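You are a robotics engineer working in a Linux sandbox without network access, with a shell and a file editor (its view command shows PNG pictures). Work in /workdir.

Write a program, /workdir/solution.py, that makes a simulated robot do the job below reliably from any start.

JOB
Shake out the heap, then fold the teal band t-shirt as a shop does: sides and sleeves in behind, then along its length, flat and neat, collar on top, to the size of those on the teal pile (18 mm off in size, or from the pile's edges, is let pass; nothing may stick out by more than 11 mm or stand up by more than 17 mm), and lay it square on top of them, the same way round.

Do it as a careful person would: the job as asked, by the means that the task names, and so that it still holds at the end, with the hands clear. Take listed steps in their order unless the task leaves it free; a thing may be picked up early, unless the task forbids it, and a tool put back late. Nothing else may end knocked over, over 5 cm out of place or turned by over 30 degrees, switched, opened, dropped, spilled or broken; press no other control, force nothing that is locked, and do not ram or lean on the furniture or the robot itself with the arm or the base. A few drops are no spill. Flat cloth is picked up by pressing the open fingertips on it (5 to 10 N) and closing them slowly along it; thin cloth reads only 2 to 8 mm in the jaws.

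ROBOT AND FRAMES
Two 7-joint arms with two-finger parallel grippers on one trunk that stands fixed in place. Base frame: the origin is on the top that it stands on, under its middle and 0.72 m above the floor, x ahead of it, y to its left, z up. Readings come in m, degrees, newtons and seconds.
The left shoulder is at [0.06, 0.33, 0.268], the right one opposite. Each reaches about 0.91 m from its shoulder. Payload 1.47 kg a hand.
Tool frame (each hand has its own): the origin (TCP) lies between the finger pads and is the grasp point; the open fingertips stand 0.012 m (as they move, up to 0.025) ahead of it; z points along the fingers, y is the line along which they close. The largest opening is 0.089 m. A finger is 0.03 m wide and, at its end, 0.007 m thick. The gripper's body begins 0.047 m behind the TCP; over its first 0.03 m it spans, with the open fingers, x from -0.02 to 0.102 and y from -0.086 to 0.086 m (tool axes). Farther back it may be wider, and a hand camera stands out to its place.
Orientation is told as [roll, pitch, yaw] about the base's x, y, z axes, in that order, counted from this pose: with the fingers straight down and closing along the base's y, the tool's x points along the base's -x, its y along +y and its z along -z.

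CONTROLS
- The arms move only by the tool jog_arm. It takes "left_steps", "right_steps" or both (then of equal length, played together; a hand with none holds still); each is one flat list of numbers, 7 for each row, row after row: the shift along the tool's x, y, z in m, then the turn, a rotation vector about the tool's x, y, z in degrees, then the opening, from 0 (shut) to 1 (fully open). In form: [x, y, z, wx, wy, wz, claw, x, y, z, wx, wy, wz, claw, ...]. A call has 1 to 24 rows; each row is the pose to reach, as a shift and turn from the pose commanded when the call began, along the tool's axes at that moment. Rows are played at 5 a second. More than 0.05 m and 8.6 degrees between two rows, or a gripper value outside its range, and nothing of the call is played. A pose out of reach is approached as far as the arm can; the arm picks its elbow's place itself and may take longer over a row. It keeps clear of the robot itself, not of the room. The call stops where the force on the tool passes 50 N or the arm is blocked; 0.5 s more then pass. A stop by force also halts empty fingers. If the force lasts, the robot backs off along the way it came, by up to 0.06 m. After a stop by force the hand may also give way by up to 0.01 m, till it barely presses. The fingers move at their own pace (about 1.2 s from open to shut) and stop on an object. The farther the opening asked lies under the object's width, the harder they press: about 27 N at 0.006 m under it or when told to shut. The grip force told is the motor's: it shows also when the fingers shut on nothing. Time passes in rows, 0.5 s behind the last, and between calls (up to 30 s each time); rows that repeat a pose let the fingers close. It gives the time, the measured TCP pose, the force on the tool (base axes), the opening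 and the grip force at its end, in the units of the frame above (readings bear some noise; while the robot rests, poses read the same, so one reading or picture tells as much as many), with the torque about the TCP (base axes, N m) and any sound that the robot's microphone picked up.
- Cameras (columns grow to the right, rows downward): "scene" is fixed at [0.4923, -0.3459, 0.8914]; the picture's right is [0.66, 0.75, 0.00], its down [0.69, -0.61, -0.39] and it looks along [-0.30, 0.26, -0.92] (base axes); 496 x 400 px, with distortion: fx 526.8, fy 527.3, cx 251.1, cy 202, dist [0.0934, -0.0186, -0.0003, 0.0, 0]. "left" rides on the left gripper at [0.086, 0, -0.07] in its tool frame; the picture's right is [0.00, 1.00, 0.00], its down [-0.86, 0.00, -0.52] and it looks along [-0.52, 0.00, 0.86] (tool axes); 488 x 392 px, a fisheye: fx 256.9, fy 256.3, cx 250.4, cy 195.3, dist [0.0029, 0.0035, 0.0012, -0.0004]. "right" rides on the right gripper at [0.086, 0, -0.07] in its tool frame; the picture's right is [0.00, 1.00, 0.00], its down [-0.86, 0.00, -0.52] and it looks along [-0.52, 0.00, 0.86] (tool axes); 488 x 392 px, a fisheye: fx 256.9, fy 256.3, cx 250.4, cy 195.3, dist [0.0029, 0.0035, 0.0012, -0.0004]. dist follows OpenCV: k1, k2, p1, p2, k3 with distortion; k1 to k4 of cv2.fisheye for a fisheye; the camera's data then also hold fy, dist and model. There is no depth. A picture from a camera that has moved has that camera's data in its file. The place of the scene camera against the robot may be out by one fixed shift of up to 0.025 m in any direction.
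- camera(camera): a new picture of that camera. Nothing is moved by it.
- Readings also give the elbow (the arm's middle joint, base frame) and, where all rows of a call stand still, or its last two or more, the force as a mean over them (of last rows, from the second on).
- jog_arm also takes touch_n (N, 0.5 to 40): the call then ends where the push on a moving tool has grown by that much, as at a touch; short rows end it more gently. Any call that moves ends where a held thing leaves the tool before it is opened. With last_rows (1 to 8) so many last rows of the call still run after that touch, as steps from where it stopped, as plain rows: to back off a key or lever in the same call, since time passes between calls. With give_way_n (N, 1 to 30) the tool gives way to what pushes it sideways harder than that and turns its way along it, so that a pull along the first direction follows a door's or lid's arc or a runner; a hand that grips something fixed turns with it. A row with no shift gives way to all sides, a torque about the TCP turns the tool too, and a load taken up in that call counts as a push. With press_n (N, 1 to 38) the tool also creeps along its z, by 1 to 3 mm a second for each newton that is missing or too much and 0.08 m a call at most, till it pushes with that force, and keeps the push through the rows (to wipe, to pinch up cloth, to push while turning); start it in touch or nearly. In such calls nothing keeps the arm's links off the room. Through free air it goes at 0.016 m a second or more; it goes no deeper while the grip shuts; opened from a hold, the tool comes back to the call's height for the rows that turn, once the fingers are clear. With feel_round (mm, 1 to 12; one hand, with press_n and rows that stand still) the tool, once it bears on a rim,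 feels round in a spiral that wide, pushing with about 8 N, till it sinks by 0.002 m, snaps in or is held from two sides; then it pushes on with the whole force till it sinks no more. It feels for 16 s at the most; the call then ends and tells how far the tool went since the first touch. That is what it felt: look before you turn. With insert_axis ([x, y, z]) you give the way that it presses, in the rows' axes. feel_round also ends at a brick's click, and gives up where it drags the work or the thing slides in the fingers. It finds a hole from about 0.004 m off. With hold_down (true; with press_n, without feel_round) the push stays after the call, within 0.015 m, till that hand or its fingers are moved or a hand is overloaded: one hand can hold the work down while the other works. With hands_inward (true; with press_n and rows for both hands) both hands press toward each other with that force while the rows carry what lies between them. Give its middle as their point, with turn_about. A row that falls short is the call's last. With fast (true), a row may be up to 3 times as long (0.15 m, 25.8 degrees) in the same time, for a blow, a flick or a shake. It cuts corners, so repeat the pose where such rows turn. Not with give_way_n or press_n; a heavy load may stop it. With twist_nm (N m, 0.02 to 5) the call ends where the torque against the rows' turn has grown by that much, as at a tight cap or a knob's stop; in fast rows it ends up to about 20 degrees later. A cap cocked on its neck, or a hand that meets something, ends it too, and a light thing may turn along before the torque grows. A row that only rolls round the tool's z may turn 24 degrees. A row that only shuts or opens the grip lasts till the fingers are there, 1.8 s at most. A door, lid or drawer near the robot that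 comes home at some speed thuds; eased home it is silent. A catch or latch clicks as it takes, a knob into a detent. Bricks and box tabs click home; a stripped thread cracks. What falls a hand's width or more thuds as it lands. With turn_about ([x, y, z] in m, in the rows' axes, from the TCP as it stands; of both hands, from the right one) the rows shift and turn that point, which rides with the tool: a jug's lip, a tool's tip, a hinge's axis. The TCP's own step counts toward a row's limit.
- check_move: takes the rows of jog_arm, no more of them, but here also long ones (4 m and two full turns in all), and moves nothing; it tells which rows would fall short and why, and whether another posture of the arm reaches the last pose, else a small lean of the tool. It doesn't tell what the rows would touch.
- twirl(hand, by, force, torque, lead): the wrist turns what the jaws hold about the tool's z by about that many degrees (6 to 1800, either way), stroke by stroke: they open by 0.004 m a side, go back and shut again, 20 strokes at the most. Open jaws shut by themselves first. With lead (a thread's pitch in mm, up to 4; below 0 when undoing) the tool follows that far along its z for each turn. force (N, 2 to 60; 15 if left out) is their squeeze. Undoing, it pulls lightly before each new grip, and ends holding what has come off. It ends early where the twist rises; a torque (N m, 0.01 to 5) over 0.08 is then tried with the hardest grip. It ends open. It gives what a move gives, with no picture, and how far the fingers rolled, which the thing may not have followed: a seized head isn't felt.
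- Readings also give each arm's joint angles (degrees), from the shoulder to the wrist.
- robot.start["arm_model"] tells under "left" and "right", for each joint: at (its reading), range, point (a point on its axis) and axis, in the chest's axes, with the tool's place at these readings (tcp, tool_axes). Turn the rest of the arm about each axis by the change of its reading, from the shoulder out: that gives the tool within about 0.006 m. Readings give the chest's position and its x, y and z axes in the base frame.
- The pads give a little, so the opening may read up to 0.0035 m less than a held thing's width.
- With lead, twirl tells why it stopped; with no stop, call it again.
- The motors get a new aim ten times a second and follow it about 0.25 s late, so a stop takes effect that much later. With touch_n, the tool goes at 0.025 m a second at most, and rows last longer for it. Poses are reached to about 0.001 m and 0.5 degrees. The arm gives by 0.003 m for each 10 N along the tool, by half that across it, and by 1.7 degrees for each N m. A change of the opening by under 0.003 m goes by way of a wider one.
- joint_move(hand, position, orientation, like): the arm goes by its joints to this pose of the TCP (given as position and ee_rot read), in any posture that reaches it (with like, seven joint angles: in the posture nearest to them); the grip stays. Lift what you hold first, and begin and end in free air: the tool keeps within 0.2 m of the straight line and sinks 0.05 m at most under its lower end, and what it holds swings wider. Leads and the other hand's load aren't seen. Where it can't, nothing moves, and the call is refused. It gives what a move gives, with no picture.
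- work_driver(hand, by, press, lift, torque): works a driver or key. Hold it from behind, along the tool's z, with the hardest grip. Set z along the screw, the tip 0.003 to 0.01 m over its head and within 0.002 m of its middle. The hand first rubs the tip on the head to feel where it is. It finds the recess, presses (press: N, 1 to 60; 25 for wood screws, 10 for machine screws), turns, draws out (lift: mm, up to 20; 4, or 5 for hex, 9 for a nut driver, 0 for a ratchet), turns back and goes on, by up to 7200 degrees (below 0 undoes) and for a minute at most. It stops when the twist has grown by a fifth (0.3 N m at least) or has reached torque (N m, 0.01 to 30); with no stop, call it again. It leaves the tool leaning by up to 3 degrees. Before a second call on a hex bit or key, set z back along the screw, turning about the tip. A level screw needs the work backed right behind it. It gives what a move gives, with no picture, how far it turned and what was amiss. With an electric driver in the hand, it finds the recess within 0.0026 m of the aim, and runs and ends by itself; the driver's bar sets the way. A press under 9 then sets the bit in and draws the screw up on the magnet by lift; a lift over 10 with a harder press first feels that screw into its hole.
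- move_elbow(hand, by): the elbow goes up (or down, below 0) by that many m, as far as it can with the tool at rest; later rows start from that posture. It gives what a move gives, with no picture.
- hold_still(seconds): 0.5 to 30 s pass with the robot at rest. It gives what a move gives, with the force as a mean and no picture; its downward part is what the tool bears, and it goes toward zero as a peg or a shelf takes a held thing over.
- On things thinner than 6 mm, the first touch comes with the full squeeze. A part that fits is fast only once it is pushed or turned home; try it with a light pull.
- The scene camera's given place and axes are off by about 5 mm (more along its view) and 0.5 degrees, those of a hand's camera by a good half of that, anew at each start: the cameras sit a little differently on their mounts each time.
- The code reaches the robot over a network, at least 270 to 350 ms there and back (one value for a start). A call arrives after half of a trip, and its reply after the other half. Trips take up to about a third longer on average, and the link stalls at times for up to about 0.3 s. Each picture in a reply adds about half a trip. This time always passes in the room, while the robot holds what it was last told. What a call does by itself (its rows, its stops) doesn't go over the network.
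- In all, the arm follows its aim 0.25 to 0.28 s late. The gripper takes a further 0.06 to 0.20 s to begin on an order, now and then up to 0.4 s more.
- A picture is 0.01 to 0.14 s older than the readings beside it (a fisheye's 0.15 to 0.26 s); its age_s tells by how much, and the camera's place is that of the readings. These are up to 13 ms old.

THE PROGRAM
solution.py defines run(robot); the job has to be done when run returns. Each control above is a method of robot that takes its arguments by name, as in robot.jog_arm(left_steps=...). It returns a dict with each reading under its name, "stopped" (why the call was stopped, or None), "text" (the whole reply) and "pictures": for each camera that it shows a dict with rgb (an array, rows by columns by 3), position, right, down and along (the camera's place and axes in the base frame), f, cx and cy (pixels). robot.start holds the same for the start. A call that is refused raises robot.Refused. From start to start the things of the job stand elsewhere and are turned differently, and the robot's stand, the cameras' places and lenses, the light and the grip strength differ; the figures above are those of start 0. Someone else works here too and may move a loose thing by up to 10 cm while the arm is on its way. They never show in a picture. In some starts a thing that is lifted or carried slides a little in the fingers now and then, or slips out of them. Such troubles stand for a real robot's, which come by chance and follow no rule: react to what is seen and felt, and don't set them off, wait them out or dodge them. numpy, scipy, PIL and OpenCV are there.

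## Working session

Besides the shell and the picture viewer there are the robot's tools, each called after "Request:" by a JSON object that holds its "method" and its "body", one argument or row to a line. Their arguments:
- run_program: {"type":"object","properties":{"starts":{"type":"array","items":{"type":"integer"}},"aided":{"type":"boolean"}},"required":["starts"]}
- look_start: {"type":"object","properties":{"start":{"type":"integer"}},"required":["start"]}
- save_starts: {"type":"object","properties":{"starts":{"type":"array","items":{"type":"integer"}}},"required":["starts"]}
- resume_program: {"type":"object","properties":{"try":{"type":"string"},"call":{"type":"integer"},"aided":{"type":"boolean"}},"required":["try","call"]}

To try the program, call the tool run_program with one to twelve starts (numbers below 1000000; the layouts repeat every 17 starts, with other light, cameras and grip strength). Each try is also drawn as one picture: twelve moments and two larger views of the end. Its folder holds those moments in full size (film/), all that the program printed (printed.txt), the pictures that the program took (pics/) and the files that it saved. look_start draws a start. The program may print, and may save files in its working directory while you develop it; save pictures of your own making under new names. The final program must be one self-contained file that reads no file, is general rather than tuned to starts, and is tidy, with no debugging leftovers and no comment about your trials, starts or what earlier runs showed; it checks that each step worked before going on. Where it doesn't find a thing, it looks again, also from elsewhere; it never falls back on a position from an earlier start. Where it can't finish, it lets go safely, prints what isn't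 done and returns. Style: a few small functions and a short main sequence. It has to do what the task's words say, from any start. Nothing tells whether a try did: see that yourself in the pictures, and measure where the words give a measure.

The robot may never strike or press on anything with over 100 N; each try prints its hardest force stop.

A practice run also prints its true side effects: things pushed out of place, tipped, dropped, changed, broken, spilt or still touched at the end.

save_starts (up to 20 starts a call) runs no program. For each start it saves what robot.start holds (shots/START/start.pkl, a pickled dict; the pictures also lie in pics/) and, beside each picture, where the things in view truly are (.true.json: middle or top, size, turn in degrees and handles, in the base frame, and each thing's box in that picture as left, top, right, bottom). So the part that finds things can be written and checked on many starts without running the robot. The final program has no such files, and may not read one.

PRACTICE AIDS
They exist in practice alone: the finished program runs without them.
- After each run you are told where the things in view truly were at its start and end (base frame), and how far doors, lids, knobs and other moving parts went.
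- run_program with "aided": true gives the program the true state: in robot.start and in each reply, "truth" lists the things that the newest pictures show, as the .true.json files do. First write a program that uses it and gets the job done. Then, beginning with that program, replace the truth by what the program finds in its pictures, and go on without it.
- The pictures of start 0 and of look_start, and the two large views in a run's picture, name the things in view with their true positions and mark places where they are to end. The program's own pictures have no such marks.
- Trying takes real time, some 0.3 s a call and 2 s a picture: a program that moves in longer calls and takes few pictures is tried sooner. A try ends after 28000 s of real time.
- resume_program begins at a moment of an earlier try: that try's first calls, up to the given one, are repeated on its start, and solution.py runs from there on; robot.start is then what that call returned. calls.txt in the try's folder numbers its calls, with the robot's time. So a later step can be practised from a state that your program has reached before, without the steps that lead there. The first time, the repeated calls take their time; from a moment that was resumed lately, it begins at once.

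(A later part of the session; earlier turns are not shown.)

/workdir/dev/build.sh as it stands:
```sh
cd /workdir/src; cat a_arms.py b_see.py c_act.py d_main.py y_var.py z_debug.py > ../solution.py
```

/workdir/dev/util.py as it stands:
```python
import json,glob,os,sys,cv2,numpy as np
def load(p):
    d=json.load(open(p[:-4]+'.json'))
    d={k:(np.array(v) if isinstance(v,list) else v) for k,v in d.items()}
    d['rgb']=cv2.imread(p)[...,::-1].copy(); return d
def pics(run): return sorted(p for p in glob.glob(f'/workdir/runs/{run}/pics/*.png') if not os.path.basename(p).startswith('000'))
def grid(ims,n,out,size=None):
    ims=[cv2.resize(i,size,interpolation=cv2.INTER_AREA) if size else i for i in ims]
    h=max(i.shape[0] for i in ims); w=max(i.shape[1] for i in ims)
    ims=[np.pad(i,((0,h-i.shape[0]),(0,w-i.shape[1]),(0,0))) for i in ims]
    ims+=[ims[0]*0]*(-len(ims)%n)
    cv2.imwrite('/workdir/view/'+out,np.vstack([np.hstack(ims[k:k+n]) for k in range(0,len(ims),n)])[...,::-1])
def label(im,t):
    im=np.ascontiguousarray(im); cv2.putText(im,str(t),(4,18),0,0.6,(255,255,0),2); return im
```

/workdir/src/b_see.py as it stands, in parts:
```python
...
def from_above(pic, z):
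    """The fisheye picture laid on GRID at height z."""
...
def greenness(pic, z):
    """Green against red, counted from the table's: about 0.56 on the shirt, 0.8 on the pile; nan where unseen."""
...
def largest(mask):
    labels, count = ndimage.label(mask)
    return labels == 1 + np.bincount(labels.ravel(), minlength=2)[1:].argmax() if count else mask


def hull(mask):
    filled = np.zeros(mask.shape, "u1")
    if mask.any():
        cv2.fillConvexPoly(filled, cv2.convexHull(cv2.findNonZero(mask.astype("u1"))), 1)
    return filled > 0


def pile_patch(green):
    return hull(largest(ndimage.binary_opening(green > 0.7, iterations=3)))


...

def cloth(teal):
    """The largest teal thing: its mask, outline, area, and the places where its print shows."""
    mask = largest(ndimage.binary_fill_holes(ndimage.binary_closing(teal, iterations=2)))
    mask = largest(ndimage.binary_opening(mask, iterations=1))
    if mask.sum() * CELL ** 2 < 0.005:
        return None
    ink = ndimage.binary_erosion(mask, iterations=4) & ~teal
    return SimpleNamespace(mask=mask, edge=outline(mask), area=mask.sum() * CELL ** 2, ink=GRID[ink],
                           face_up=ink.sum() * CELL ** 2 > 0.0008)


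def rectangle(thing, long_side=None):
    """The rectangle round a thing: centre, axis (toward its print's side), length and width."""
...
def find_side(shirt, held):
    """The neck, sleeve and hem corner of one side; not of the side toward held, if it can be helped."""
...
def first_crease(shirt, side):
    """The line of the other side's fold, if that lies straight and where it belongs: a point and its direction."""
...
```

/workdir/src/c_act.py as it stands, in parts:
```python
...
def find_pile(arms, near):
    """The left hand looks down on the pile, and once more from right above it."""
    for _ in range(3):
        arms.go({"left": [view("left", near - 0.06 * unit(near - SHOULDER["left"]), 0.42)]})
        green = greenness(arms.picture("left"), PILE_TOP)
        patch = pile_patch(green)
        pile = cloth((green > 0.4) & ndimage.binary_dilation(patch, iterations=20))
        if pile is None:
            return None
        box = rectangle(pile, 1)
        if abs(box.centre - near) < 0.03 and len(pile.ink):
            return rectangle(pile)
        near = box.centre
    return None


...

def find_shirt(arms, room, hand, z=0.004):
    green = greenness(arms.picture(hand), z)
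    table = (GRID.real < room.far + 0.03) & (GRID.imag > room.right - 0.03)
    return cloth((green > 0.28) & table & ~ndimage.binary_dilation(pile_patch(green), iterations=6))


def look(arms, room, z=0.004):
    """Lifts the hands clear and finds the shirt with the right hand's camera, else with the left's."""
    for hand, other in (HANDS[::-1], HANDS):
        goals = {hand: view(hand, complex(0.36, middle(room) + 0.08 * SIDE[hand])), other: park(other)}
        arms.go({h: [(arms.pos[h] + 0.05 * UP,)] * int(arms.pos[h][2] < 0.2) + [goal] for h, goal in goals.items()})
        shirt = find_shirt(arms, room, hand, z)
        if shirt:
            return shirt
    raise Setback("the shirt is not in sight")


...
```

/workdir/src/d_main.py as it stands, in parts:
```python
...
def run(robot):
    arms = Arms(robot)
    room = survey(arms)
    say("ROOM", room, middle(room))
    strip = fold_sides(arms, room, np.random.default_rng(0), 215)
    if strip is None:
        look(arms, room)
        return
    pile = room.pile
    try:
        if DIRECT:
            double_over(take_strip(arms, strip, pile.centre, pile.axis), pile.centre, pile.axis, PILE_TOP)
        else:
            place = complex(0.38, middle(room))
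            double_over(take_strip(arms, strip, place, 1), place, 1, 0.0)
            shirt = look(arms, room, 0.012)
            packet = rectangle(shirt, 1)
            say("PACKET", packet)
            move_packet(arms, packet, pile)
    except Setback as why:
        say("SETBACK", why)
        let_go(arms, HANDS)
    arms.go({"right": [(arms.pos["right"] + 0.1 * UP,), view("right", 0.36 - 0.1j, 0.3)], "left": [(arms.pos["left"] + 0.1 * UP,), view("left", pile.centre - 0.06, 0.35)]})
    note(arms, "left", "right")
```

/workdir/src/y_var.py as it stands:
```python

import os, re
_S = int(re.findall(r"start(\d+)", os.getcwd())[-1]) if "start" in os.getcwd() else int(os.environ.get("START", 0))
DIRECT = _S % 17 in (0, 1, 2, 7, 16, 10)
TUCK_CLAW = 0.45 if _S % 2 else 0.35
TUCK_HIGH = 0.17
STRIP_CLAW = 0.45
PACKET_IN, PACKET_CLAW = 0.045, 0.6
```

Request:
{"method": "run_program", "body": {
  "starts": [0,1,2,7,16,10,4,5,8,9,12,14],
  "aided": true
}}

```text
start 0: the program crashed; ended at 13 s after 9 calls; force stops 0; side effects: none; picture: runs/009_start0/film.png
truly, at the start (base frame, m): teal band t-shirt middle [0.406, -0.232, 0.035], its own corners (two of the hem, then the upper outer ends) [[0.325, -0.228, 0.002], [0.401, -0.209, 0.001], [0.423, -0.33, 0.001], [0.344, -0.16, 0.003]], the middle of its top edge [0.498, -0.283, 0.002], 17% lying open; folded teal t-shirt middle [0.367, 0.267, 0.031], turned 93.0 degrees; folded teal t-shirt middle [0.368, 0.262, 0.01], turned 91.0 degrees
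truly, at the end (base frame, m): teal band t-shirt middle [0.406, -0.232, 0.035], its own corners (two of the hem, then the upper outer ends) [[0.325, -0.228, 0.002], [0.401, -0.209, 0.001], [0.423, -0.33, 0.001], [0.344, -0.16, 0.003]], the middle of its top edge [0.498, -0.283, 0.002], 17% lying open; folded teal t-shirt middle [0.367, 0.267, 0.031], turned 93.0 degrees; folded teal t-shirt middle [0.368, 0.262, 0.01], turned 91.0 degrees
Traceback (most recent call last):
  File "solution.py", line 719, in run
    _run(Logged(robot))
    ~~~~^^^^^^^^^^^^^^^
  File "solution.py", line 641, in run
    say("ROOM", room, middle(room))
                      ~~~~~~^^^^^^
  File "solution.py", line 334, in middle
    corners = room.pile.centre + room.pile.axis * (np.array([-1, 1]) * LENGTH - 1j * WIDTH) / 2
              ^^^^^^^^^^^^^^^^
AttributeError: 'NoneType' object has no attribute 'centre'

start 1: the program crashed; ended at 15 s after 9 calls; force stops 0; side effects: none; picture: runs/009_start1/film.png
truly, at the start (base frame, m): teal band t-shirt middle [0.527, -0.137, 0.035], its own corners (two of the hem, then the upper outer ends) [[0.448, -0.117, 0.002], [0.527, -0.113, 0.001], [0.523, -0.237, 0.001], [0.482, -0.053, 0.003]], the middle of its top edge [0.607, -0.206, 0.002], 17% lying open
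truly, at the end (base frame, m): teal band t-shirt middle [0.527, -0.137, 0.035], its own corners (two of the hem, then the upper outer ends) [[0.448, -0.117, 0.002], [0.527, -0.113, 0.001], [0.523, -0.237, 0.001], [0.482, -0.053, 0.003]], the middle of its top edge [0.607, -0.206, 0.002], 17% lying open; folded teal t-shirt middle [0.412, 0.301, 0.031], turned 95.0 degrees; folded teal t-shirt middle [0.411, 0.294, 0.01], turned 93.0 degrees
Traceback (most recent call last):
  File "solution.py", line 719, in run
    _run(Logged(robot))
    ~~~~^^^^^^^^^^^^^^^
  File "solution.py", line 641, in run
    say("ROOM", room, middle(room))
                      ~~~~~~^^^^^^
  File "solution.py", line 334, in middle
    corners = room.pile.centre + room.pile.axis * (np.array([-1, 1]) * LENGTH - 1j * WIDTH) / 2
              ^^^^^^^^^^^^^^^^
AttributeError: 'NoneType' object has no attribute 'centre'

start 2: the program crashed; ended at 14 s after 9 calls; force stops 0; side effects: none; picture: runs/009_start2/film.png
truly, at the start (base frame, m): teal band t-shirt middle [0.47, -0.147, 0.035], its own corners (two of the hem, then the upper outer ends) [[0.39, -0.135, 0.002], [0.467, -0.124, 0.001], [0.476, -0.247, 0.001], [0.417, -0.068, 0.003]], the middle of its top edge [0.557, -0.208, 0.002], 17% lying open; folded teal t-shirt middle [0.372, 0.262, 0.031], turned 76.0 degrees
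truly, at the end (base frame, m): teal band t-shirt middle [0.47, -0.147, 0.035], its own corners (two of the hem, then the upper outer ends) [[0.39, -0.135, 0.002], [0.467, -0.124, 0.001], [0.476, -0.247, 0.001], [0.417, -0.068, 0.003]], the middle of its top edge [0.557, -0.208, 0.002], 17% lying open; folded teal t-shirt middle [0.372, 0.262, 0.031], turned 76.0 degrees; folded teal t-shirt middle [0.373, 0.262, 0.01], turned 73.0 degrees
Traceback (most recent call last):
  File "solution.py", line 719, in run
    _run(Logged(robot))
    ~~~~^^^^^^^^^^^^^^^
  File "solution.py", line 641, in run
    say("ROOM", room, middle(room))
                      ~~~~~~^^^^^^
  File "solution.py", line 334, in middle
    corners = room.pile.centre + room.pile.axis * (np.array([-1, 1]) * LENGTH - 1j * WIDTH) / 2
              ^^^^^^^^^^^^^^^^
AttributeError: 'NoneType' object has no attribute 'centre'

start 7: the program crashed; ended at 14 s after 9 calls; force stops 0; side effects: none; picture: runs/009_start7/film.png
truly, at the start (base frame, m): teal band t-shirt middle [0.576, -0.214, 0.035], its own corners (two of the hem, then the upper outer ends) [[0.497, -0.199, 0.002], [0.575, -0.191, 0.001], [0.579, -0.314, 0.001], [0.526, -0.134, 0.003]], the middle of its top edge [0.66, -0.279, 0.002], 17% lying open; folded teal t-shirt middle [0.455, 0.29, 0.031], turned 80.0 degrees
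truly, at the end (base frame, m): teal band t-shirt middle [0.576, -0.214, 0.035], its own corners (two of the hem, then the upper outer ends) [[0.497, -0.199, 0.002], [0.575, -0.191, 0.001], [0.579, -0.314, 0.001], [0.526, -0.134, 0.003]], the middle of its top edge [0.66, -0.279, 0.002], 17% lying open; folded teal t-shirt middle [0.455, 0.29, 0.031], turned 80.0 degrees; folded teal t-shirt middle [0.457, 0.293, 0.01], turned 78.0 degrees
Traceback (most recent call last):
  File "solution.py", line 719, in run
    _run(Logged(robot))
    ~~~~^^^^^^^^^^^^^^^
  File "solution.py", line 641, in run
    say("ROOM", room, middle(room))
                      ~~~~~~^^^^^^
  File "solution.py", line 334, in middle
    corners = room.pile.centre + room.pile.axis * (np.array([-1, 1]) * LENGTH - 1j * WIDTH) / 2
              ^^^^^^^^^^^^^^^^
AttributeError: 'NoneType' object has no attribute 'centre'

start 16: the program crashed; ended at 15 s after 9 calls; force stops 0; side effects: none; picture: runs/009_start16/film.png
truly, at the start (base frame, m): teal band t-shirt middle [0.338, -0.304, 0.035], its own corners (two of the hem, then the upper outer ends) [[0.266, -0.268, 0.002], [0.343, -0.282, 0.001], [0.313, -0.401, 0.001], [0.312, -0.213, 0.003]], the middle of its top edge [0.402, -0.389, 0.002], 17% lying open; folded teal t-shirt middle [0.319, 0.206, 0.031], turned 75.0 degrees; folded teal t-shirt middle [0.321, 0.204, 0.01], turned 72.0 degrees
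truly, at the end (base frame, m): teal band t-shirt middle [0.338, -0.304, 0.035], its own corners (two of the hem, then the upper outer ends) [[0.266, -0.268, 0.002], [0.343, -0.282, 0.001], [0.313, -0.401, 0.001], [0.312, -0.213, 0.003]], the middle of its top edge [0.402, -0.389, 0.002], 17% lying open; folded teal t-shirt middle [0.319, 0.206, 0.031], turned 75.0 degrees; folded teal t-shirt middle [0.321, 0.204, 0.01], turned 72.0 degrees
Traceback (most recent call last):
  File "solution.py", line 719, in run
    _run(Logged(robot))
    ~~~~^^^^^^^^^^^^^^^
  File "solution.py", line 641, in run
    say("ROOM", room, middle(room))
                      ~~~~~~^^^^^^
  File "solution.py", line 334, in middle
    corners = room.pile.centre + room.pile.axis * (np.array([-1, 1]) * LENGTH - 1j * WIDTH) / 2
              ^^^^^^^^^^^^^^^^
AttributeError: 'NoneType' object has no attribute 'centre'

start 10: the program crashed; ended at 15 s after 9 calls; force stops 0; side effects: none; picture: runs/009_start10/film.png
truly, at the start (base frame, m): teal band t-shirt middle [0.608, -0.146, 0.035], its own corners (two of the hem, then the upper outer ends) [[0.527, -0.15, 0.002], [0.601, -0.124, 0.001], [0.634, -0.243, 0.001], [0.54, -0.079, 0.003]], the middle of its top edge [0.705, -0.189, 0.002], 17% lying open
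truly, at the end (base frame, m): teal band t-shirt middle [0.608, -0.146, 0.035], its own corners (two of the hem, then the upper outer ends) [[0.527, -0.15, 0.002], [0.601, -0.124, 0.001], [0.634, -0.243, 0.001], [0.54, -0.079, 0.003]], the middle of its top edge [0.705, -0.189, 0.002], 17% lying open; folded teal t-shirt middle [0.544, 0.263, 0.031], turned 107.0 degrees; folded teal t-shirt middle [0.545, 0.253, 0.01], turned 105.0 degrees
Traceback (most recent call last):
  File "solution.py", line 719, in run
    _run(Logged(robot))
    ~~~~^^^^^^^^^^^^^^^
  File "solution.py", line 641, in run
    say("ROOM", room, middle(room))
                      ~~~~~~^^^^^^
  File "solution.py", line 334, in middle
    corners = room.pile.centre + room.pile.axis * (np.array([-1, 1]) * LENGTH - 1j * WIDTH) / 2
              ^^^^^^^^^^^^^^^^
AttributeError: 'NoneType' object has no attribute 'centre'

start 4: the program crashed; ended at 13 s after 9 calls; force stops 0; side effects: none; picture: runs/009_start4/film.png
truly, at the start (base frame, m): teal band t-shirt middle [0.409, -0.328, 0.035], its own corners (two of the hem, then the upper outer ends) [[0.338, -0.291, 0.002], [0.414, -0.306, 0.001], [0.383, -0.425, 0.001], [0.384, -0.237, 0.003]], the middle of its top edge [0.472, -0.414, 0.002], 17% lying open; folded teal t-shirt middle [0.358, 0.209, 0.031], turned 105.0 degrees; folded teal t-shirt middle [0.359, 0.2, 0.01], turned 102.0 degrees
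truly, at the end (base frame, m): teal band t-shirt middle [0.409, -0.328, 0.035], its own corners (two of the hem, then the upper outer ends) [[0.338, -0.291, 0.002], [0.414, -0.306, 0.001], [0.383, -0.425, 0.001], [0.384, -0.237, 0.003]], the middle of its top edge [0.472, -0.414, 0.002], 17% lying open; folded teal t-shirt middle [0.358, 0.209, 0.031], turned 105.0 degrees; folded teal t-shirt middle [0.359, 0.2, 0.01], turned 102.0 degrees
Traceback (most recent call last):
  File "solution.py", line 719, in run
    _run(Logged(robot))
    ~~~~^^^^^^^^^^^^^^^
  File "solution.py", line 641, in run
    say("ROOM", room, middle(room))
                      ~~~~~~^^^^^^
  File "solution.py", line 334, in middle
    corners = room.pile.centre + room.pile.axis * (np.array([-1, 1]) * LENGTH - 1j * WIDTH) / 2
              ^^^^^^^^^^^^^^^^
AttributeError: 'NoneType' object has no attribute 'centre'

start 5: the program crashed; ended at 13 s after 9 calls; force stops 0; side effects: none; picture: runs/009_start5/film.png
truly, at the start (base frame, m): teal band t-shirt middle [0.525, -0.114, 0.035], its own corners (two of the hem, then the upper outer ends) [[0.448, -0.09, 0.002], [0.526, -0.091, 0.001], [0.516, -0.214, 0.001], [0.485, -0.029, 0.003]], the middle of its top edge [0.601, -0.188, 0.002], 17% lying open; folded teal t-shirt middle [0.417, 0.356, 0.031], turned 111.0 degrees; folded teal t-shirt middle [0.419, 0.35, 0.01], turned 108.0 degrees
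truly, at the end (base frame, m): teal band t-shirt middle [0.525, -0.114, 0.035], its own corners (two of the hem, then the upper outer ends) [[0.448, -0.09, 0.002], [0.526, -0.091, 0.001], [0.516, -0.214, 0.001], [0.485, -0.029, 0.003]], the middle of its top edge [0.601, -0.188, 0.002], 17% lying open; folded teal t-shirt middle [0.417, 0.356, 0.031], turned 111.0 degrees; folded teal t-shirt middle [0.419, 0.35, 0.01], turned 108.0 degrees
Traceback (most recent call last):
  File "solution.py", line 719, in run
    _run(Logged(robot))
    ~~~~^^^^^^^^^^^^^^^
  File "solution.py", line 641, in run
    say("ROOM", room, middle(room))
                      ~~~~~~^^^^^^
  File "solution.py", line 334, in middle
    corners = room.pile.centre + room.pile.axis * (np.array([-1, 1]) * LENGTH - 1j * WIDTH) / 2
              ^^^^^^^^^^^^^^^^
AttributeError: 'NoneType' object has no attribute 'centre'

start 8: the program crashed; ended at 14 s after 9 calls; force stops 0; side effects: none; picture: runs/009_start8/film.png
truly, at the start (base frame, m): teal band t-shirt middle [0.505, -0.209, 0.035], its own corners (two of the hem, then the upper outer ends) [[0.425, -0.195, 0.002], [0.503, -0.186, 0.001], [0.509, -0.309, 0.001], [0.454, -0.129, 0.003]], the middle of its top edge [0.59, -0.272, 0.002], 17% lying open; folded teal t-shirt middle [0.441, 0.349, 0.031], turned 82.0 degrees; folded teal t-shirt middle [0.444, 0.352, 0.01], turned 79.0 degrees
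truly, at the end (base frame, m): teal band t-shirt middle [0.505, -0.209, 0.035], its own corners (two of the hem, then the upper outer ends) [[0.425, -0.195, 0.002], [0.503, -0.186, 0.001], [0.509, -0.309, 0.001], [0.454, -0.129, 0.003]], the middle of its top edge [0.59, -0.272, 0.002], 17% lying open; folded teal t-shirt middle [0.441, 0.349, 0.031], turned 82.0 degrees; folded teal t-shirt middle [0.444, 0.352, 0.01], turned 79.0 degrees
Traceback (most recent call last):
  File "solution.py", line 719, in run
    _run(Logged(robot))
    ~~~~^^^^^^^^^^^^^^^
  File "solution.py", line 641, in run
    say("ROOM", room, middle(room))
                      ~~~~~~^^^^^^
  File "solution.py", line 334, in middle
    corners = room.pile.centre + room.pile.axis * (np.array([-1, 1]) * LENGTH - 1j * WIDTH) / 2
              ^^^^^^^^^^^^^^^^
AttributeError: 'NoneType' object has no attribute 'centre'

start 9: the program crashed; ended at 14 s after 9 calls; force stops 0; side effects: none; picture: runs/009_start9/film.png
truly, at the start (base frame, m): teal band t-shirt middle [0.617, -0.155, 0.035], its own corners (two of the hem, then the upper outer ends) [[0.536, -0.16, 0.002], [0.609, -0.133, 0.001], [0.644, -0.251, 0.001], [0.548, -0.09, 0.003]], the middle of its top edge [0.714, -0.196, 0.002], 17% lying open; folded teal t-shirt middle [0.54, 0.341, 0.031], turned 106.0 degrees
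truly, at the end (base frame, m): teal band t-shirt middle [0.617, -0.155, 0.035], its own corners (two of the hem, then the upper outer ends) [[0.536, -0.16, 0.002], [0.609, -0.133, 0.001], [0.644, -0.251, 0.001], [0.548, -0.09, 0.003]], the middle of its top edge [0.714, -0.196, 0.002], 17% lying open; folded teal t-shirt middle [0.54, 0.341, 0.031], turned 106.0 degrees; folded teal t-shirt middle [0.541, 0.332, 0.01], turned 103.0 degrees
Traceback (most recent call last):
  File "solution.py", line 719, in run
    _run(Logged(robot))
    ~~~~^^^^^^^^^^^^^^^
  File "solution.py", line 641, in run
    say("ROOM", room, middle(room))
                      ~~~~~~^^^^^^
  File "solution.py", line 334, in middle
    corners = room.pile.centre + room.pile.axis * (np.array([-1, 1]) * LENGTH - 1j * WIDTH) / 2
              ^^^^^^^^^^^^^^^^
AttributeError: 'NoneType' object has no attribute 'centre'

start 12: the program crashed; ended at 15 s after 9 calls; force stops 0; side effects: none; picture: runs/009_start12/film.png
truly, at the start (base frame, m): teal band t-shirt middle [0.43, -0.184, 0.035], its own corners (two of the hem, then the upper outer ends) [[0.35, -0.19, 0.002], [0.423, -0.162, 0.001], [0.46, -0.28, 0.001], [0.361, -0.12, 0.003]], the middle of its top edge [0.529, -0.223, 0.002], 17% lying open; folded teal t-shirt middle [0.345, 0.251, 0.031], turned 99.0 degrees; folded teal t-shirt middle [0.345, 0.242, 0.01], turned 96.0 degrees
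truly, at the end (base frame, m): teal band t-shirt middle [0.43, -0.184, 0.035], its own corners (two of the hem, then the upper outer ends) [[0.35, -0.19, 0.002], [0.423, -0.162, 0.001], [0.46, -0.28, 0.001], [0.361, -0.12, 0.003]], the middle of its top edge [0.529, -0.223, 0.002], 17% lying open; folded teal t-shirt middle [0.345, 0.251, 0.031], turned 99.0 degrees; folded teal t-shirt middle [0.345, 0.242, 0.01], turned 96.0 degrees
Traceback (most recent call last):
  File "solution.py", line 719, in run
    _run(Logged(robot))
    ~~~~^^^^^^^^^^^^^^^
  File "solution.py", line 641, in run
    say("ROOM", room, middle(room))
                      ~~~~~~^^^^^^
  File "solution.py", line 334, in middle
    corners = room.pile.centre + room.pile.axis * (np.array([-1, 1]) * LENGTH - 1j * WIDTH) / 2
              ^^^^^^^^^^^^^^^^
AttributeError: 'NoneType' object has no attribute 'centre'

start 14: the program ran to its end; ended at 232 s after 86 calls; force stops 0; side effects: none; picture: runs/009_start14/film.png
truly, at the start (base frame, m): teal band t-shirt middle [0.628, -0.122, 0.035], its own corners (two of the hem, then the upper outer ends) [[0.548, -0.114, 0.002], [0.625, -0.1, 0.001], [0.64, -0.222, 0.001], [0.571, -0.047, 0.003]], the middle of its top edge [0.718, -0.179, 0.002], 17% lying open; folded teal t-shirt middle [0.557, 0.3, 0.031], turned 97.0 degrees; folded teal t-shirt middle [0.557, 0.291, 0.01], turned 95.0 degrees
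truly, at the end (base frame, m): teal band t-shirt middle [0.471, -0.108, 0.004], its own corners (two of the hem, then the upper outer ends) [[0.566, 0.147, 0.002], [0.331, 0.143, 0.006], [0.231, -0.234, 0.001], [0.458, -0.232, 0.002]], the middle of its top edge [0.503, -0.326, 0.002], 79% lying open
truly, parts that move: office chair seat turns from 0 (shut) to 90 (open) degrees: 0 at the start, 0 to 0 on the way, 0 at the end
```

```bash
cd /workdir; cat > dev/pile_t.py <<'E'
import sys,os; sys.path[:0]=['/workdir/dev','/workdir']
import numpy as np, cv2, solution as S, util as U
ims=[]
for r in sys.argv[1:]:
    for p in [p for p in U.pics(r) if 'left' in p][:3]:
        pic=U.load(p); g=S.greenness(pic,S.PILE_TOP); patch=S.pile_patch(g)
        pile=S.cloth((g>0.4)&S.ndimage.binary_dilation(patch,iterations=20))
        im=S.from_above(pic,S.PILE_TOP)
        if pile is not None:
            b=S.rectangle(pile,1); print(r,p[-12:],np.round(b.centre,3),round(b.length,3),round(b.width,3),len(pile.ink),round(np.nanmedian(g[pile.mask]),2))
            c=(S.CORNER-pile.edge)/S.CELL; cv2.polylines(im,[np.c_[c.imag,c.real].round().astype('i4')],True,(255,0,0),1)
        else: print(r,p[-12:],None)
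        ims.append(U.label(im[50:400,:400],r[4:]))
U.grid(ims,3,'a.png')
E
python3 dev/pile_t.py 009_start0 009_start1 009_start9
```

```text
009_start0 006_left.png (0.378+0.268j) 0.226 0.197 2643 0.76
009_start0 008_left.png (0.363+0.266j) 0.207 0.197 0 0.78
009_start0 011_left.png (0.363+0.266j) 0.205 0.197 0 0.77
009_start1 006_left.png (0.416+0.303j) 0.224 0.196 2477 0.76
009_start1 009_left.png (0.403+0.302j) 0.204 0.195 0 0.78
009_start1 011_left.png (0.402+0.302j) 0.202 0.195 0 0.78
009_start9 006_left.png (0.535+0.34j) 0.203 0.197 0 0.81
009_start9 008_left.png (0.537+0.342j) 0.203 0.196 0 0.79
009_start9 011_left.png (0.537+0.342j) 0.204 0.196 0 0.8
```

View /workdir/view/a.png

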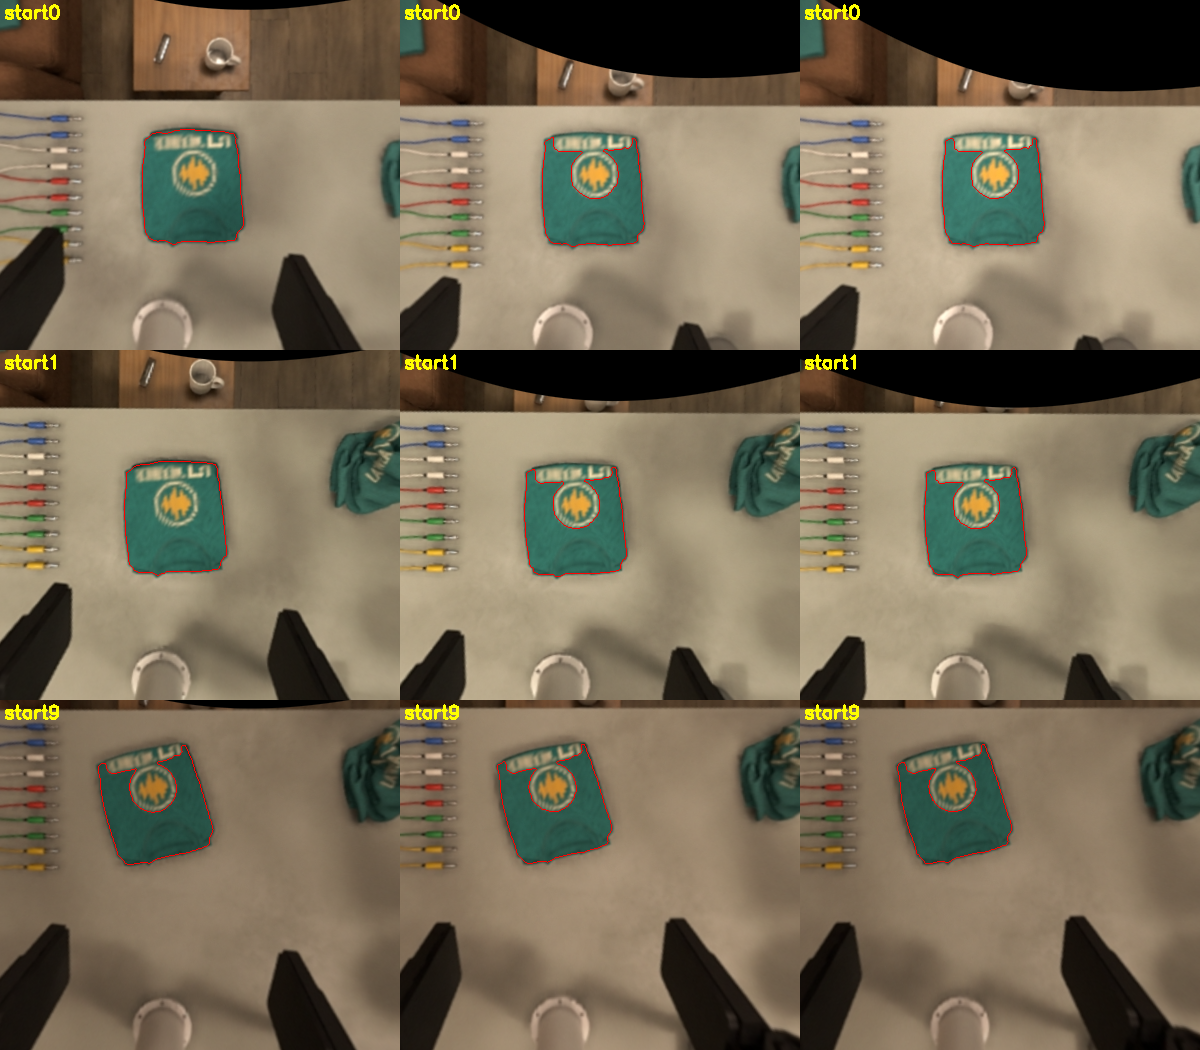

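```bash
cd /workdir; grep -v "^  \[" runs/009_start14/log.txt | cut -c1-420; cat dev/m2.py
```

```text
     truth {'centre': [0.628, -0.122, 0.035], 'corners': [[0.596, -0.221, 0.006], [0.728, -0.19, 0.007], [0.671, -0.039, 0.01], [0.523, -0.05, 0.004]], 'top_z': 0.128, 'own_corners': [[0.548, -0.114, 0.002], [0.625, -0.1, 0.001], [0.64, -0.222, 0.001], [0.571, -0.047, 0.003]], 'lies_open': 0.17, 'neck': [0.718, -0.179, 0.002]}
     truth {'centre': [0.628, -0.122, 0.035], 'corners': [[0.596, -0.221, 0.006], [0.728, -0.19, 0.007], [0.671, -0.039, 0.01], [0.523, -0.05, 0.004]], 'top_z': 0.128, 'own_corners': [[0.548, -0.114, 0.002], [0.625, -0.1, 0.001], [0.64, -0.222, 0.001], [0.571, -0.047, 0.003]], 'lies_open': 0.17, 'neck': [0.718, -0.179, 0.002]}
     truth {'centre': [0.628, -0.122, 0.035], 'corners': [[0.596, -0.221, 0.006], [0.728, -0.19, 0.007], [0.671, -0.039, 0.01], [0.523, -0.05, 0.004]], 'top_z': 0.128, 'own_corners': [[0.548, -0.114, 0.002], [0.625, -0.1, 0.001], [0.64, -0.222, 0.001], [0.571, -0.047, 0.003]], 'lies_open': 0.17, 'neck': [0.718, -0.179, 0.002]}
ROOM namespace(far=np.float64(0.6910000000000001), right=np.float64(-0.382), pile=namespace(centre=np.complex128(0.5622664075850403+0.304231397694708j), axis=np.complex128(0.9876883405951378+0.15643446504023087j), length=np.float64(0.22484150797156116), width=np.float64(0.1975817573749117))) -0.10151505182708875
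     truth {'centre': [0.628, -0.122, 0.035], 'corners': [[0.596, -0.221, 0.006], [0.728, -0.19, 0.007], [0.671, -0.039, 0.01], [0.523, -0.05, 0.004]], 'top_z': 0.128, 'own_corners': [[0.548, -0.114, 0.002], [0.625, -0.1, 0.001], [0.64, -0.222, 0.001], [0.571, -0.047, 0.003]], 'lies_open': 0.17, 'neck': [0.718, -0.179, 0.002]}
SEEN area 0.029 up False None False
SHAKE
     truth {'centre': [0.628, -0.122, 0.035], 'corners': [[0.596, -0.221, 0.006], [0.728, -0.19, 0.007], [0.671, -0.039, 0.01], [0.523, -0.05, 0.004]], 'top_z': 0.128, 'own_corners': [[0.548, -0.114, 0.002], [0.625, -0.1, 0.001], [0.64, -0.222, 0.001], [0.571, -0.047, 0.003]], 'lies_open': 0.17, 'neck': [0.718, -0.179, 0.002]}
     truth {'centre': [0.372, -0.079, 0.02], 'corners': [[0.272, -0.194, 0.008], [0.433, -0.2, 0.014], [0.409, 0.047, 0.012], [0.314, 0.022, 0.015]], 'top_z': 0.062, 'own_corners': [[0.349, -0.176, 0.005], [0.396, -0.117, 0.026], [0.422, -0.199, 0.004], [0.288, -0.189, 0.001]], 'lies_open': 0.25, 'neck': [0.453, -0.156, 0.002]}
     truth {'centre': [0.403, -0.172, 0.047], 'corners': [[0.344, -0.328, 0.176], [0.427, -0.316, 0.143], [0.476, -0.022, 0.005], [0.313, -0.011, 0.002]], 'top_z': 0.186, 'own_corners': [[0.479, -0.14, 0.002], [0.367, -0.016, 0.002], [0.469, -0.034, 0.001], [0.365, -0.322, 0.16]], 'lies_open': 0.26, 'neck': [0.419, -0.201, 0.002]}
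     truth {'centre': [0.665, -0.118, 0.263], 'corners': [[0.685, -0.331, 0.334], [0.696, 0.112, 0.315], [0.662, 0.132, 0.374], [0.623, -0.313, 0.375]], 'top_z': 0.389, 'own_corners': [[0.709, -0.043, 0.207], [0.65, 0.113, 0.304], [0.641, -0.03, 0.017], [0.646, -0.31, 0.36]], 'lies_open': 0.16, 'neck': [0.672, -0.276, 0.147]}
     truth {'centre': [0.353, -0.11, 0.006], 'corners': [[0.445, -0.314, 0.002], [0.593, 0.004, 0.008], [0.232, 0.128, 0.015], [0.197, -0.322, 0.016]], 'top_z': 0.042, 'own_corners': [[0.414, -0.035, 0.011], [0.298, 0.107, 0.001], [0.593, -0.007, 0.01], [0.217, -0.317, 0.007]], 'lies_open': 0.66, 'neck': [0.478, -0.266, 0.002]}
SEEN area 0.118 up False {'cost': 0.0106, 'neck': (0.4866-0.2734j), 'top_axis': (-0.6554+0.7553j), 'hem': (0.2558+0.1363j), 'low_axis': (-0.8945+0.447j), 'sign': -1, 'axis': (-0.7586+0.6515j), 'out': (0.6515+0.7586j), 'top': 0.004, 'low': 0.0125, 'gap': 0.0351} (np.complex128(0.23120910098003264+0.12390611230753404j), np.complex128(0.5907520439031817+0.004043040041673205j))
SIDE
     truth {'centre': [0.665, -0.092, 0.27], 'corners': [[0.662, -0.319, 0.332], [0.683, -0.308, 0.224], [0.689, 0.149, 0.368], [0.652, 0.159, 0.227]], 'top_z': 0.403, 'own_corners': [[0.662, 0.155, 0.232], [0.682, 0.101, 0.371], [0.695, -0.226, 0.25], [0.668, -0.178, 0.025]], 'lies_open': 0.15, 'neck': [0.668, -0.302, 0.283]}
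     truth {'centre': [0.358, -0.089, 0.008], 'corners': [[0.293, -0.325, 0.006], [0.606, -0.163, 0.009], [0.384, 0.164, 0.008], [0.236, 0.102, 0.012]], 'top_z': 0.046, 'own_corners': [[0.384, 0.164, 0.008], [0.282, 0.103, 0.032], [0.388, -0.219, 0.012], [0.596, -0.166, 0.009]], 'lies_open': 0.64, 'neck': [0.347, -0.303, 0.002]}
SEEN area 0.114 up True {'cost': 0.0125, 'neck': (0.3506-0.315j), 'top_axis': (-0.0821+0.9966j), 'hem': (0.3959+0.1601j), 'low_axis': (-0.4092+0.9124j), 'sign': -1, 'axis': (-0.2506+0.9681j), 'out': (0.9681+0.2506j), 'top': 0.0057, 'low': 0.0045, 'gap': 0.0281} (np.complex128(0.3807326281578685+0.1613137504342622j), np.complex128(0.6022541167736888-0.16048635412910361j))
SIDE
     truth {'centre': [0.166, -0.109, 0.258], 'corners': [[0.165, -0.343, 0.233], [0.198, 0.136, 0.146], [0.161, 0.139, 0.365], [0.153, -0.338, 0.348]], 'top_z': 0.401, 'own_corners': [[0.182, 0.147, 0.35], [0.189, 0.139, 0.128], [0.14, -0.227, 0.022], [0.182, -0.243, 0.246]], 'lies_open': 0.11, 'neck': [0.16, -0.325, 0.289]}
     truth {'centre': [0.468, -0.104, 0.005], 'corners': [[0.22, -0.215, 0.006], [0.602, -0.309, 0.013], [0.611, 0.148, 0.017], [0.338, 0.149, 0.01]], 'top_z': 0.022, 'own_corners': [[0.569, 0.149, 0.002], [0.342, 0.15, 0.002], [0.228, -0.222, 0.008], [0.456, -0.235, 0.001]], 'lies_open': 0.77, 'neck': [0.492, -0.321, 0.002]}
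SEEN area 0.139 up True {'cost': 0.0089, 'neck': (0.4969-0.3341j), 'top_axis': (-0.047+0.9989j), 'hem': (0.3387+0.1473j), 'low_axis': (0.046+0.9989j), 'sign': 1, 'axis': (0.0309+0.9995j), 'out': (-0.9995+0.0309j), 'top': 0.0066, 'low': 0.0032, 'gap': 0.0013} (np.complex128(0.22481004839650426-0.21304406078745033j), np.complex128(0.3405669596730709+0.1437542935580153j))
SIDE
     truth {'centre': [0.672, -0.106, 0.255], 'corners': [[0.671, -0.337, 0.35], [0.679, -0.337, 0.237], [0.689, 0.149, 0.185], [0.653, 0.14, 0.334]], 'top_z': 0.398, 'own_corners': [[0.688, 0.146, 0.131], [0.662, 0.14, 0.337], [0.647, -0.245, 0.23], [0.703, -0.223, 0.024]], 'lies_open': 0.15, 'neck': [0.667, -0.321, 0.293]}
     truth {'centre': [0.378, -0.107, 0.004], 'corners': [[0.25, -0.313, 0.019], [0.615, -0.226, 0.002], [0.523, 0.147, 0.002], [0.245, 0.15, 0.016]], 'top_z': 0.023, 'own_corners': [[0.515, 0.148, 0.009], [0.304, 0.143, 0.01], [0.387, -0.241, 0.001], [0.615, -0.226, 0.002]], 'lies_open': 0.77, 'neck': [0.348, -0.326, 0.002]}
SEEN area 0.139 up True {'cost': 0.0082, 'neck': (0.346-0.3386j), 'top_axis': (0.0534+0.9986j), 'hem': (0.5201+0.1458j), 'low_axis': (0.0203+0.9998j), 'sign': -1, 'axis': (-0.0033+1j), 'out': (1+0.0033j), 'top': 0.0062, 'low': 0.0024, 'gap': 0.0093} (np.complex128(0.616903851078551-0.21784855528439084j), np.complex128(0.517199491119948+0.14385141161045817j))
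SIDE
     truth {'centre': [0.167, -0.111, 0.257], 'corners': [[0.158, -0.346, 0.241], [0.158, -0.346, 0.241], [0.183, 0.148, 0.347], [0.159, 0.143, 0.366]], 'top_z': 0.4, 'own_corners': [[0.183, 0.148, 0.347], [0.18, 0.137, 0.117], [0.164, -0.239, 0.023], [0.187, -0.241, 0.239]], 'lies_open': 0.11, 'neck': [0.162, -0.327, 0.298]}
     truth {'centre': [0.471, -0.108, 0.004], 'corners': [[0.231, -0.234, 0.001], [0.607, -0.313, 0.009], [0.612, 0.148, 0.012], [0.331, 0.143, 0.006]], 'top_z': 0.021, 'own_corners': [[0.566, 0.147, 0.002], [0.331, 0.143, 0.006], [0.231, -0.234, 0.001], [0.458, -0.232, 0.002]], 'lies_open': 0.79, 'neck': [0.503, -0.326, 0.002]}
import sys; sys.path[:0]=['/workdir/dev','/workdir']
from util import *
import solution as S
from types import SimpleNamespace as NS
def px(z): c=(S.CORNER-z)/S.CELL; return (int(round(c.imag)),int(round(c.real)))
def analyse(p,held=-1,last=(),room=NS(far=0.8,right=-0.55),tag=''):
    pic=load(p); im=S.from_above(pic,0.004).copy()
    shirt=S.find_shirt(NS(picture=lambda h:pic),room,'right')
    if shirt:
        cv2.polylines(im,[np.array([px(z) for z in shirt.edge])],1,(255,255,255),1)
        side=S.find_side(shirt,held); f=(lambda p:p) if side.sign>0 else np.conj
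        cv2.polylines(im,[np.array([px(side.neck+side.top_axis*p) for p in f(S.TOP_EDGE)])],0,(255,0,0),1)
        cv2.polylines(im,[np.array([px(side.hem+side.low_axis*p) for p in f(S.HEM_CORNER-S.HEM)])],0,(255,0,0),1)
        cr=S.first_crease(shirt,side)
        c=S.corner_pair(shirt,last,np.random.default_rng(0))
        for z in c or ():
            cv2.circle(im,px(S.hold_spot(shirt,z,1j*S.unit(c[0]-c[1]))),4,(255,255,0),-1)
        S.lay_by=lambda a,r,s,p,q,*x,**k:[cv2.circle(im,px(z),4,(255,0,0),-1) for z in (p,q)]
        S.lay_by_side(None,None,shirt,side)
    im=im[60:420,155:585].copy()
    if shirt:
        cv2.putText(im,'c%.1f t%.1f l%.1f g%.0f a%.0f %s %s'%(side.cost*1e3,side.top*1e3,side.low*1e3,side.gap*1e3,shirt.area*1e3,'UP' if shirt.face_up else '','CR' if cr else ''),(5,350),0,0.6,(255,255,255),2)
        if hasattr(side,'report'): cv2.putText(im,'%.0f %.0f %.0f %.0f'%tuple(1e3*np.r_[side.report]),(5,325),0,0.6,(255,255,255),2)
    return label(im,tag)
if __name__=='__main__':
    ims=[analyse(pics(f'007_start{s}')[k],last=[0.23+0.15j,0.27-0.35j] if k==6 else [0.23+0.08j,0.23-0.28j],tag=f'{s}:{k}') for s in [9,10,13,14,15,26,27,32,24] for k in [6,10,14] if (s,k) not in [(9,14),(10,14),(14,14)]]
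    grid(ims,6,'a.png',(330,276))
```

View /workdir/runs/009_start14/film.png

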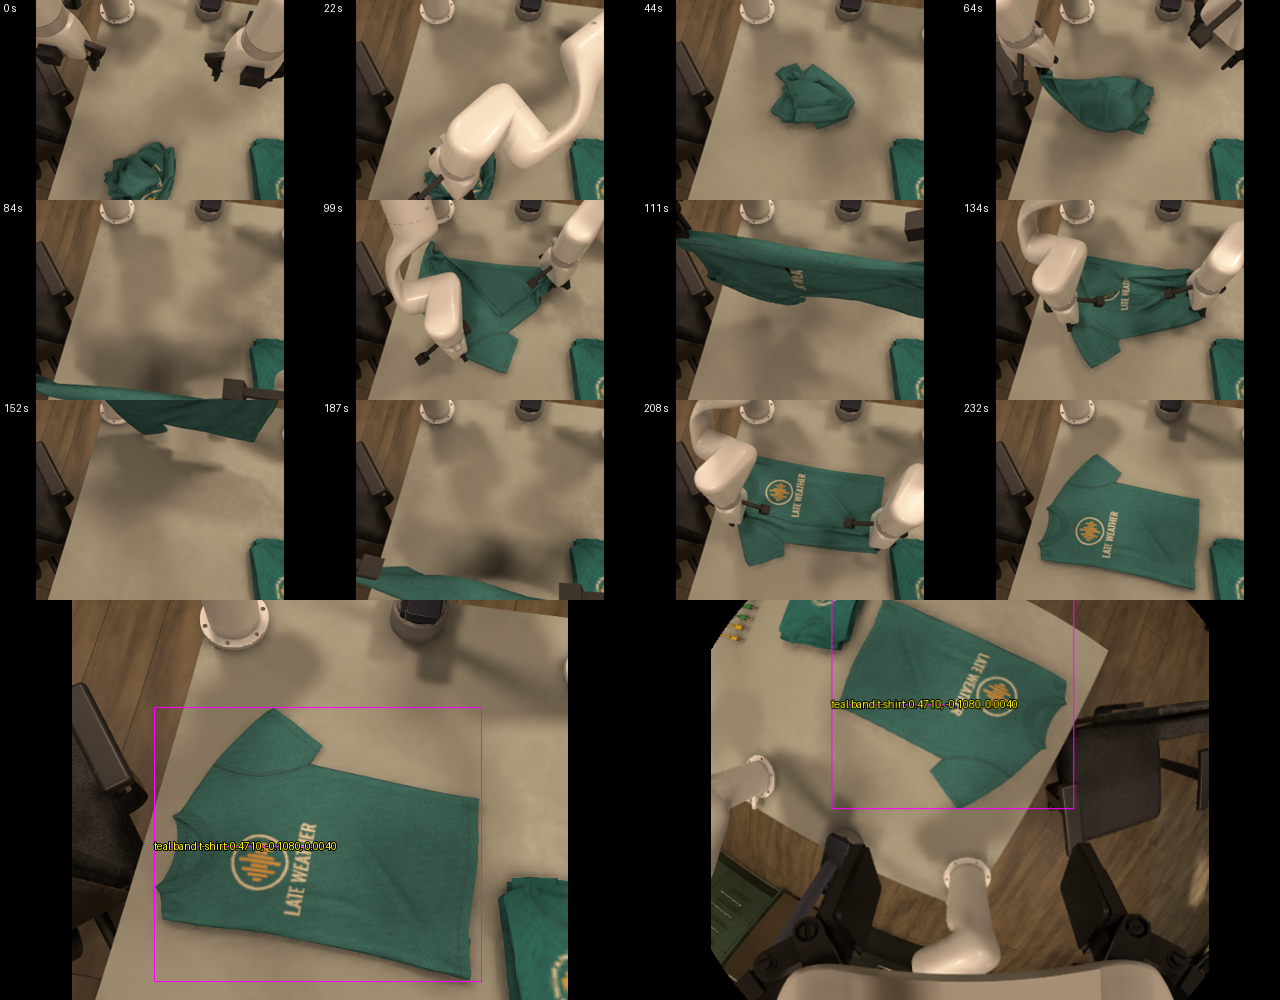

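```bash
cd /workdir; python3 - <<'E'
p='src/b_see.py'; s=open(p).read()
s=s.replace('''def cloth(teal):
    """The largest teal thing: its mask, outline, area, and the places where its print shows."""
    mask = largest(ndimage.binary_fill_holes(ndimage.binary_closing(teal, iterations=2)))
    mask = largest(ndimage.binary_opening(mask, iterations=1))
''','''def cloth(green, within, folded=False):
    """The largest teal thing: its mask, outline, area, and the places where its print shows."""
    teal = within & (green > 0.2) & ndimage.binary_dilation(green > 0.35, iterations=2)
    mask = ndimage.binary_closing(teal, iterations=2) | teal
    mask = largest(ndimage.binary_opening(ndimage.binary_fill_holes(mask), iterations=1))
    if folded:
        mask = hull(mask)
''')
open(p,'w').write(s)
p='src/c_act.py'; s=open(p).read()
s=s.replace("cloth((green > 0.4) & ndimage.binary_dilation(patch, iterations=20))","cloth(green, ndimage.binary_dilation(patch, iterations=20), folded=True)")
s=s.replace("cloth((green > 0.28) & table & ~ndimage.binary_dilation(pile_patch(green), iterations=6))","cloth(green, table & ~ndimage.binary_dilation(pile_patch(green), iterations=6), folded)")
s=s.replace("def find_shirt(arms, room, hand, z=0.004):","def find_shirt(arms, room, hand, z=0.004, folded=False):")
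s=s.replace("def look(arms, room, z=0.004):","def look(arms, room, z=0.004, folded=False):").replace("shirt = find_shirt(arms, room, hand, z)","shirt = find_shirt(arms, room, hand, z, folded)")
open(p,'w').write(s)
p='src/d_main.py'; s=open(p).read()
s=s.replace("look(arms, room, 0.012)","look(arms, room, 0.012, True)")
open(p,'w').write(s)
E
sh dev/build.sh; sed -i 's/S.cloth((g>0.4)&S.ndimage.binary_dilation(patch,iterations=20))/S.cloth(g,S.ndimage.binary_dilation(patch,iterations=20),True)/' dev/pile_t.py; python3 dev/pile_t.py 009_start0 009_start1 009_start9 009_start16 009_start5 009_start10 009_start4 009_start2 | awk 'NR%3==0'; ls runs/009_start14/pics | grep png | tr '\n' ' '
cat > dev/cal2.py <<'E'
import sys,os; sys.path[:0]=['/workdir/dev','/workdir']
import numpy as np, cv2, solution as S, util as U
from types import SimpleNamespace as NS
ps=[p for p in U.pics('009_start14') if 'right' in p][-3:]
im=np.full((700,1200,3),255,'u1')
def px(z): return np.c_[100+z.real*2000,620-z.imag*2000].round().astype('i4')
for k in np.arange(0,.5,.01):
    cv2.line(im,(int(100+k*2000),0),(int(100+k*2000),700),(200,200,200) if round(k*100)%5 else (120,120,120)); cv2.line(im,(0,int(620-k*2000)),(1200,int(620-k*2000)),(200,200,200) if round(k*100)%5 else (120,120,120))
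for p,c in zip(ps,[(255,0,0),(0,160,0),(0,0,255)]):
    pic=U.load(p); sh=S.find_shirt(NS(picture=lambda h:pic),NS(far=.7,right=-.39),'right'); sd=S.find_side(sh,0)
    l=(sh.edge-sd.neck)/sd.axis; l=l if sd.sign>0 else l.conj()
    cv2.polylines(im,[px(l)],1,c,1); cv2.polylines(im,[px(l.conj())],1,c,1)
    S.first_crease(sh,sd); print({k:np.round(v,4) for k,v in vars(sd).items() if k!='report'},sd.report)
cv2.polylines(im,[px(S.TOP_EDGE),px(S.HEM_CORNER)],0,(0,0,0),2)
cv2.imwrite('view/b.png',im[...,::-1])
E
python3 dev/cal2.py | sed 's/np.float64//g;s/np.complex128//g'
```

```text
009_start0 011_left.png (0.371+0.267j) 0.231 0.203 1879 0.74
009_start1 011_left.png (0.41+0.303j) 0.227 0.201 1771 0.75
009_start9 011_left.png (0.544+0.344j) 0.228 0.202 1823 0.77
009_start16 011_left.png (0.32+0.207j) 0.229 0.203 1736 0.79
009_start5 011_left.png (0.418+0.359j) 0.229 0.204 1788 0.75
009_start10 011_left.png (0.543+0.265j) 0.228 0.201 1763 0.76
009_start4 011_left.png (0.356+0.213j) 0.23 0.204 1824 0.78
009_start2 011_left.png (0.376+0.261j) 0.231 0.204 1820 0.78
000_left.png 000_right.png 000_scene.png 004_right.png 006_left.png 008_left.png 011_right.png 013_right.png 025_right.png 035_left.png 046_scene.png 051_right.png 062_scene.png 067_right.png 078_scene.png 083_right.png 093_scene.png 098_right.png 107_scene.png 112_right.png {'cost': (0.0089), 'neck': (0.4933-0.3354j), 'top_axis': (-0.0373+0.9993j), 'hem': (0.3379+0.149j), 'low_axis': (0.0507+0.9987j), 'sign': np.int64(1), 'axis': (0.0378+0.9993j), 'out': (-0.9993+0.0378j), 'top': (0.0064), 'low': (0.0032), 'gap': (0.0035)} (array([0.0016, 0.0121]), (0.007283992690445676), (0.0031427750606407706))
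{'cost': (0.0083), 'neck': (0.3467-0.3402j), 'top_axis': (0.0496+0.9988j), 'hem': (0.5186+0.1493j), 'low_axis': (-0.0089+1j), 'sign': np.int64(-1), 'axis': (-0.0105+0.9999j), 'out': (0.9999+0.0105j), 'top': (0.0062), 'low': (0.0024), 'gap': (0.0134)} (array([0.0082, 0.013 ]), (0.0031851208298561834), (0.002929435426166277))
{'cost': (0.0092), 'neck': (0.5103-0.3408j), 'top_axis': (-0.0844+0.9964j), 'hem': (0.3317+0.1433j), 'low_axis': (-0.0064+1j), 'sign': np.int64(1), 'axis': (-0.0051+1j), 'out': (-1-0.0051j), 'top': (0.0068), 'low': (0.0028), 'gap': (0.0107)} (array([0.0119, 0.0085]), (0.0071679965433102955), (0.0024790626615043))
```

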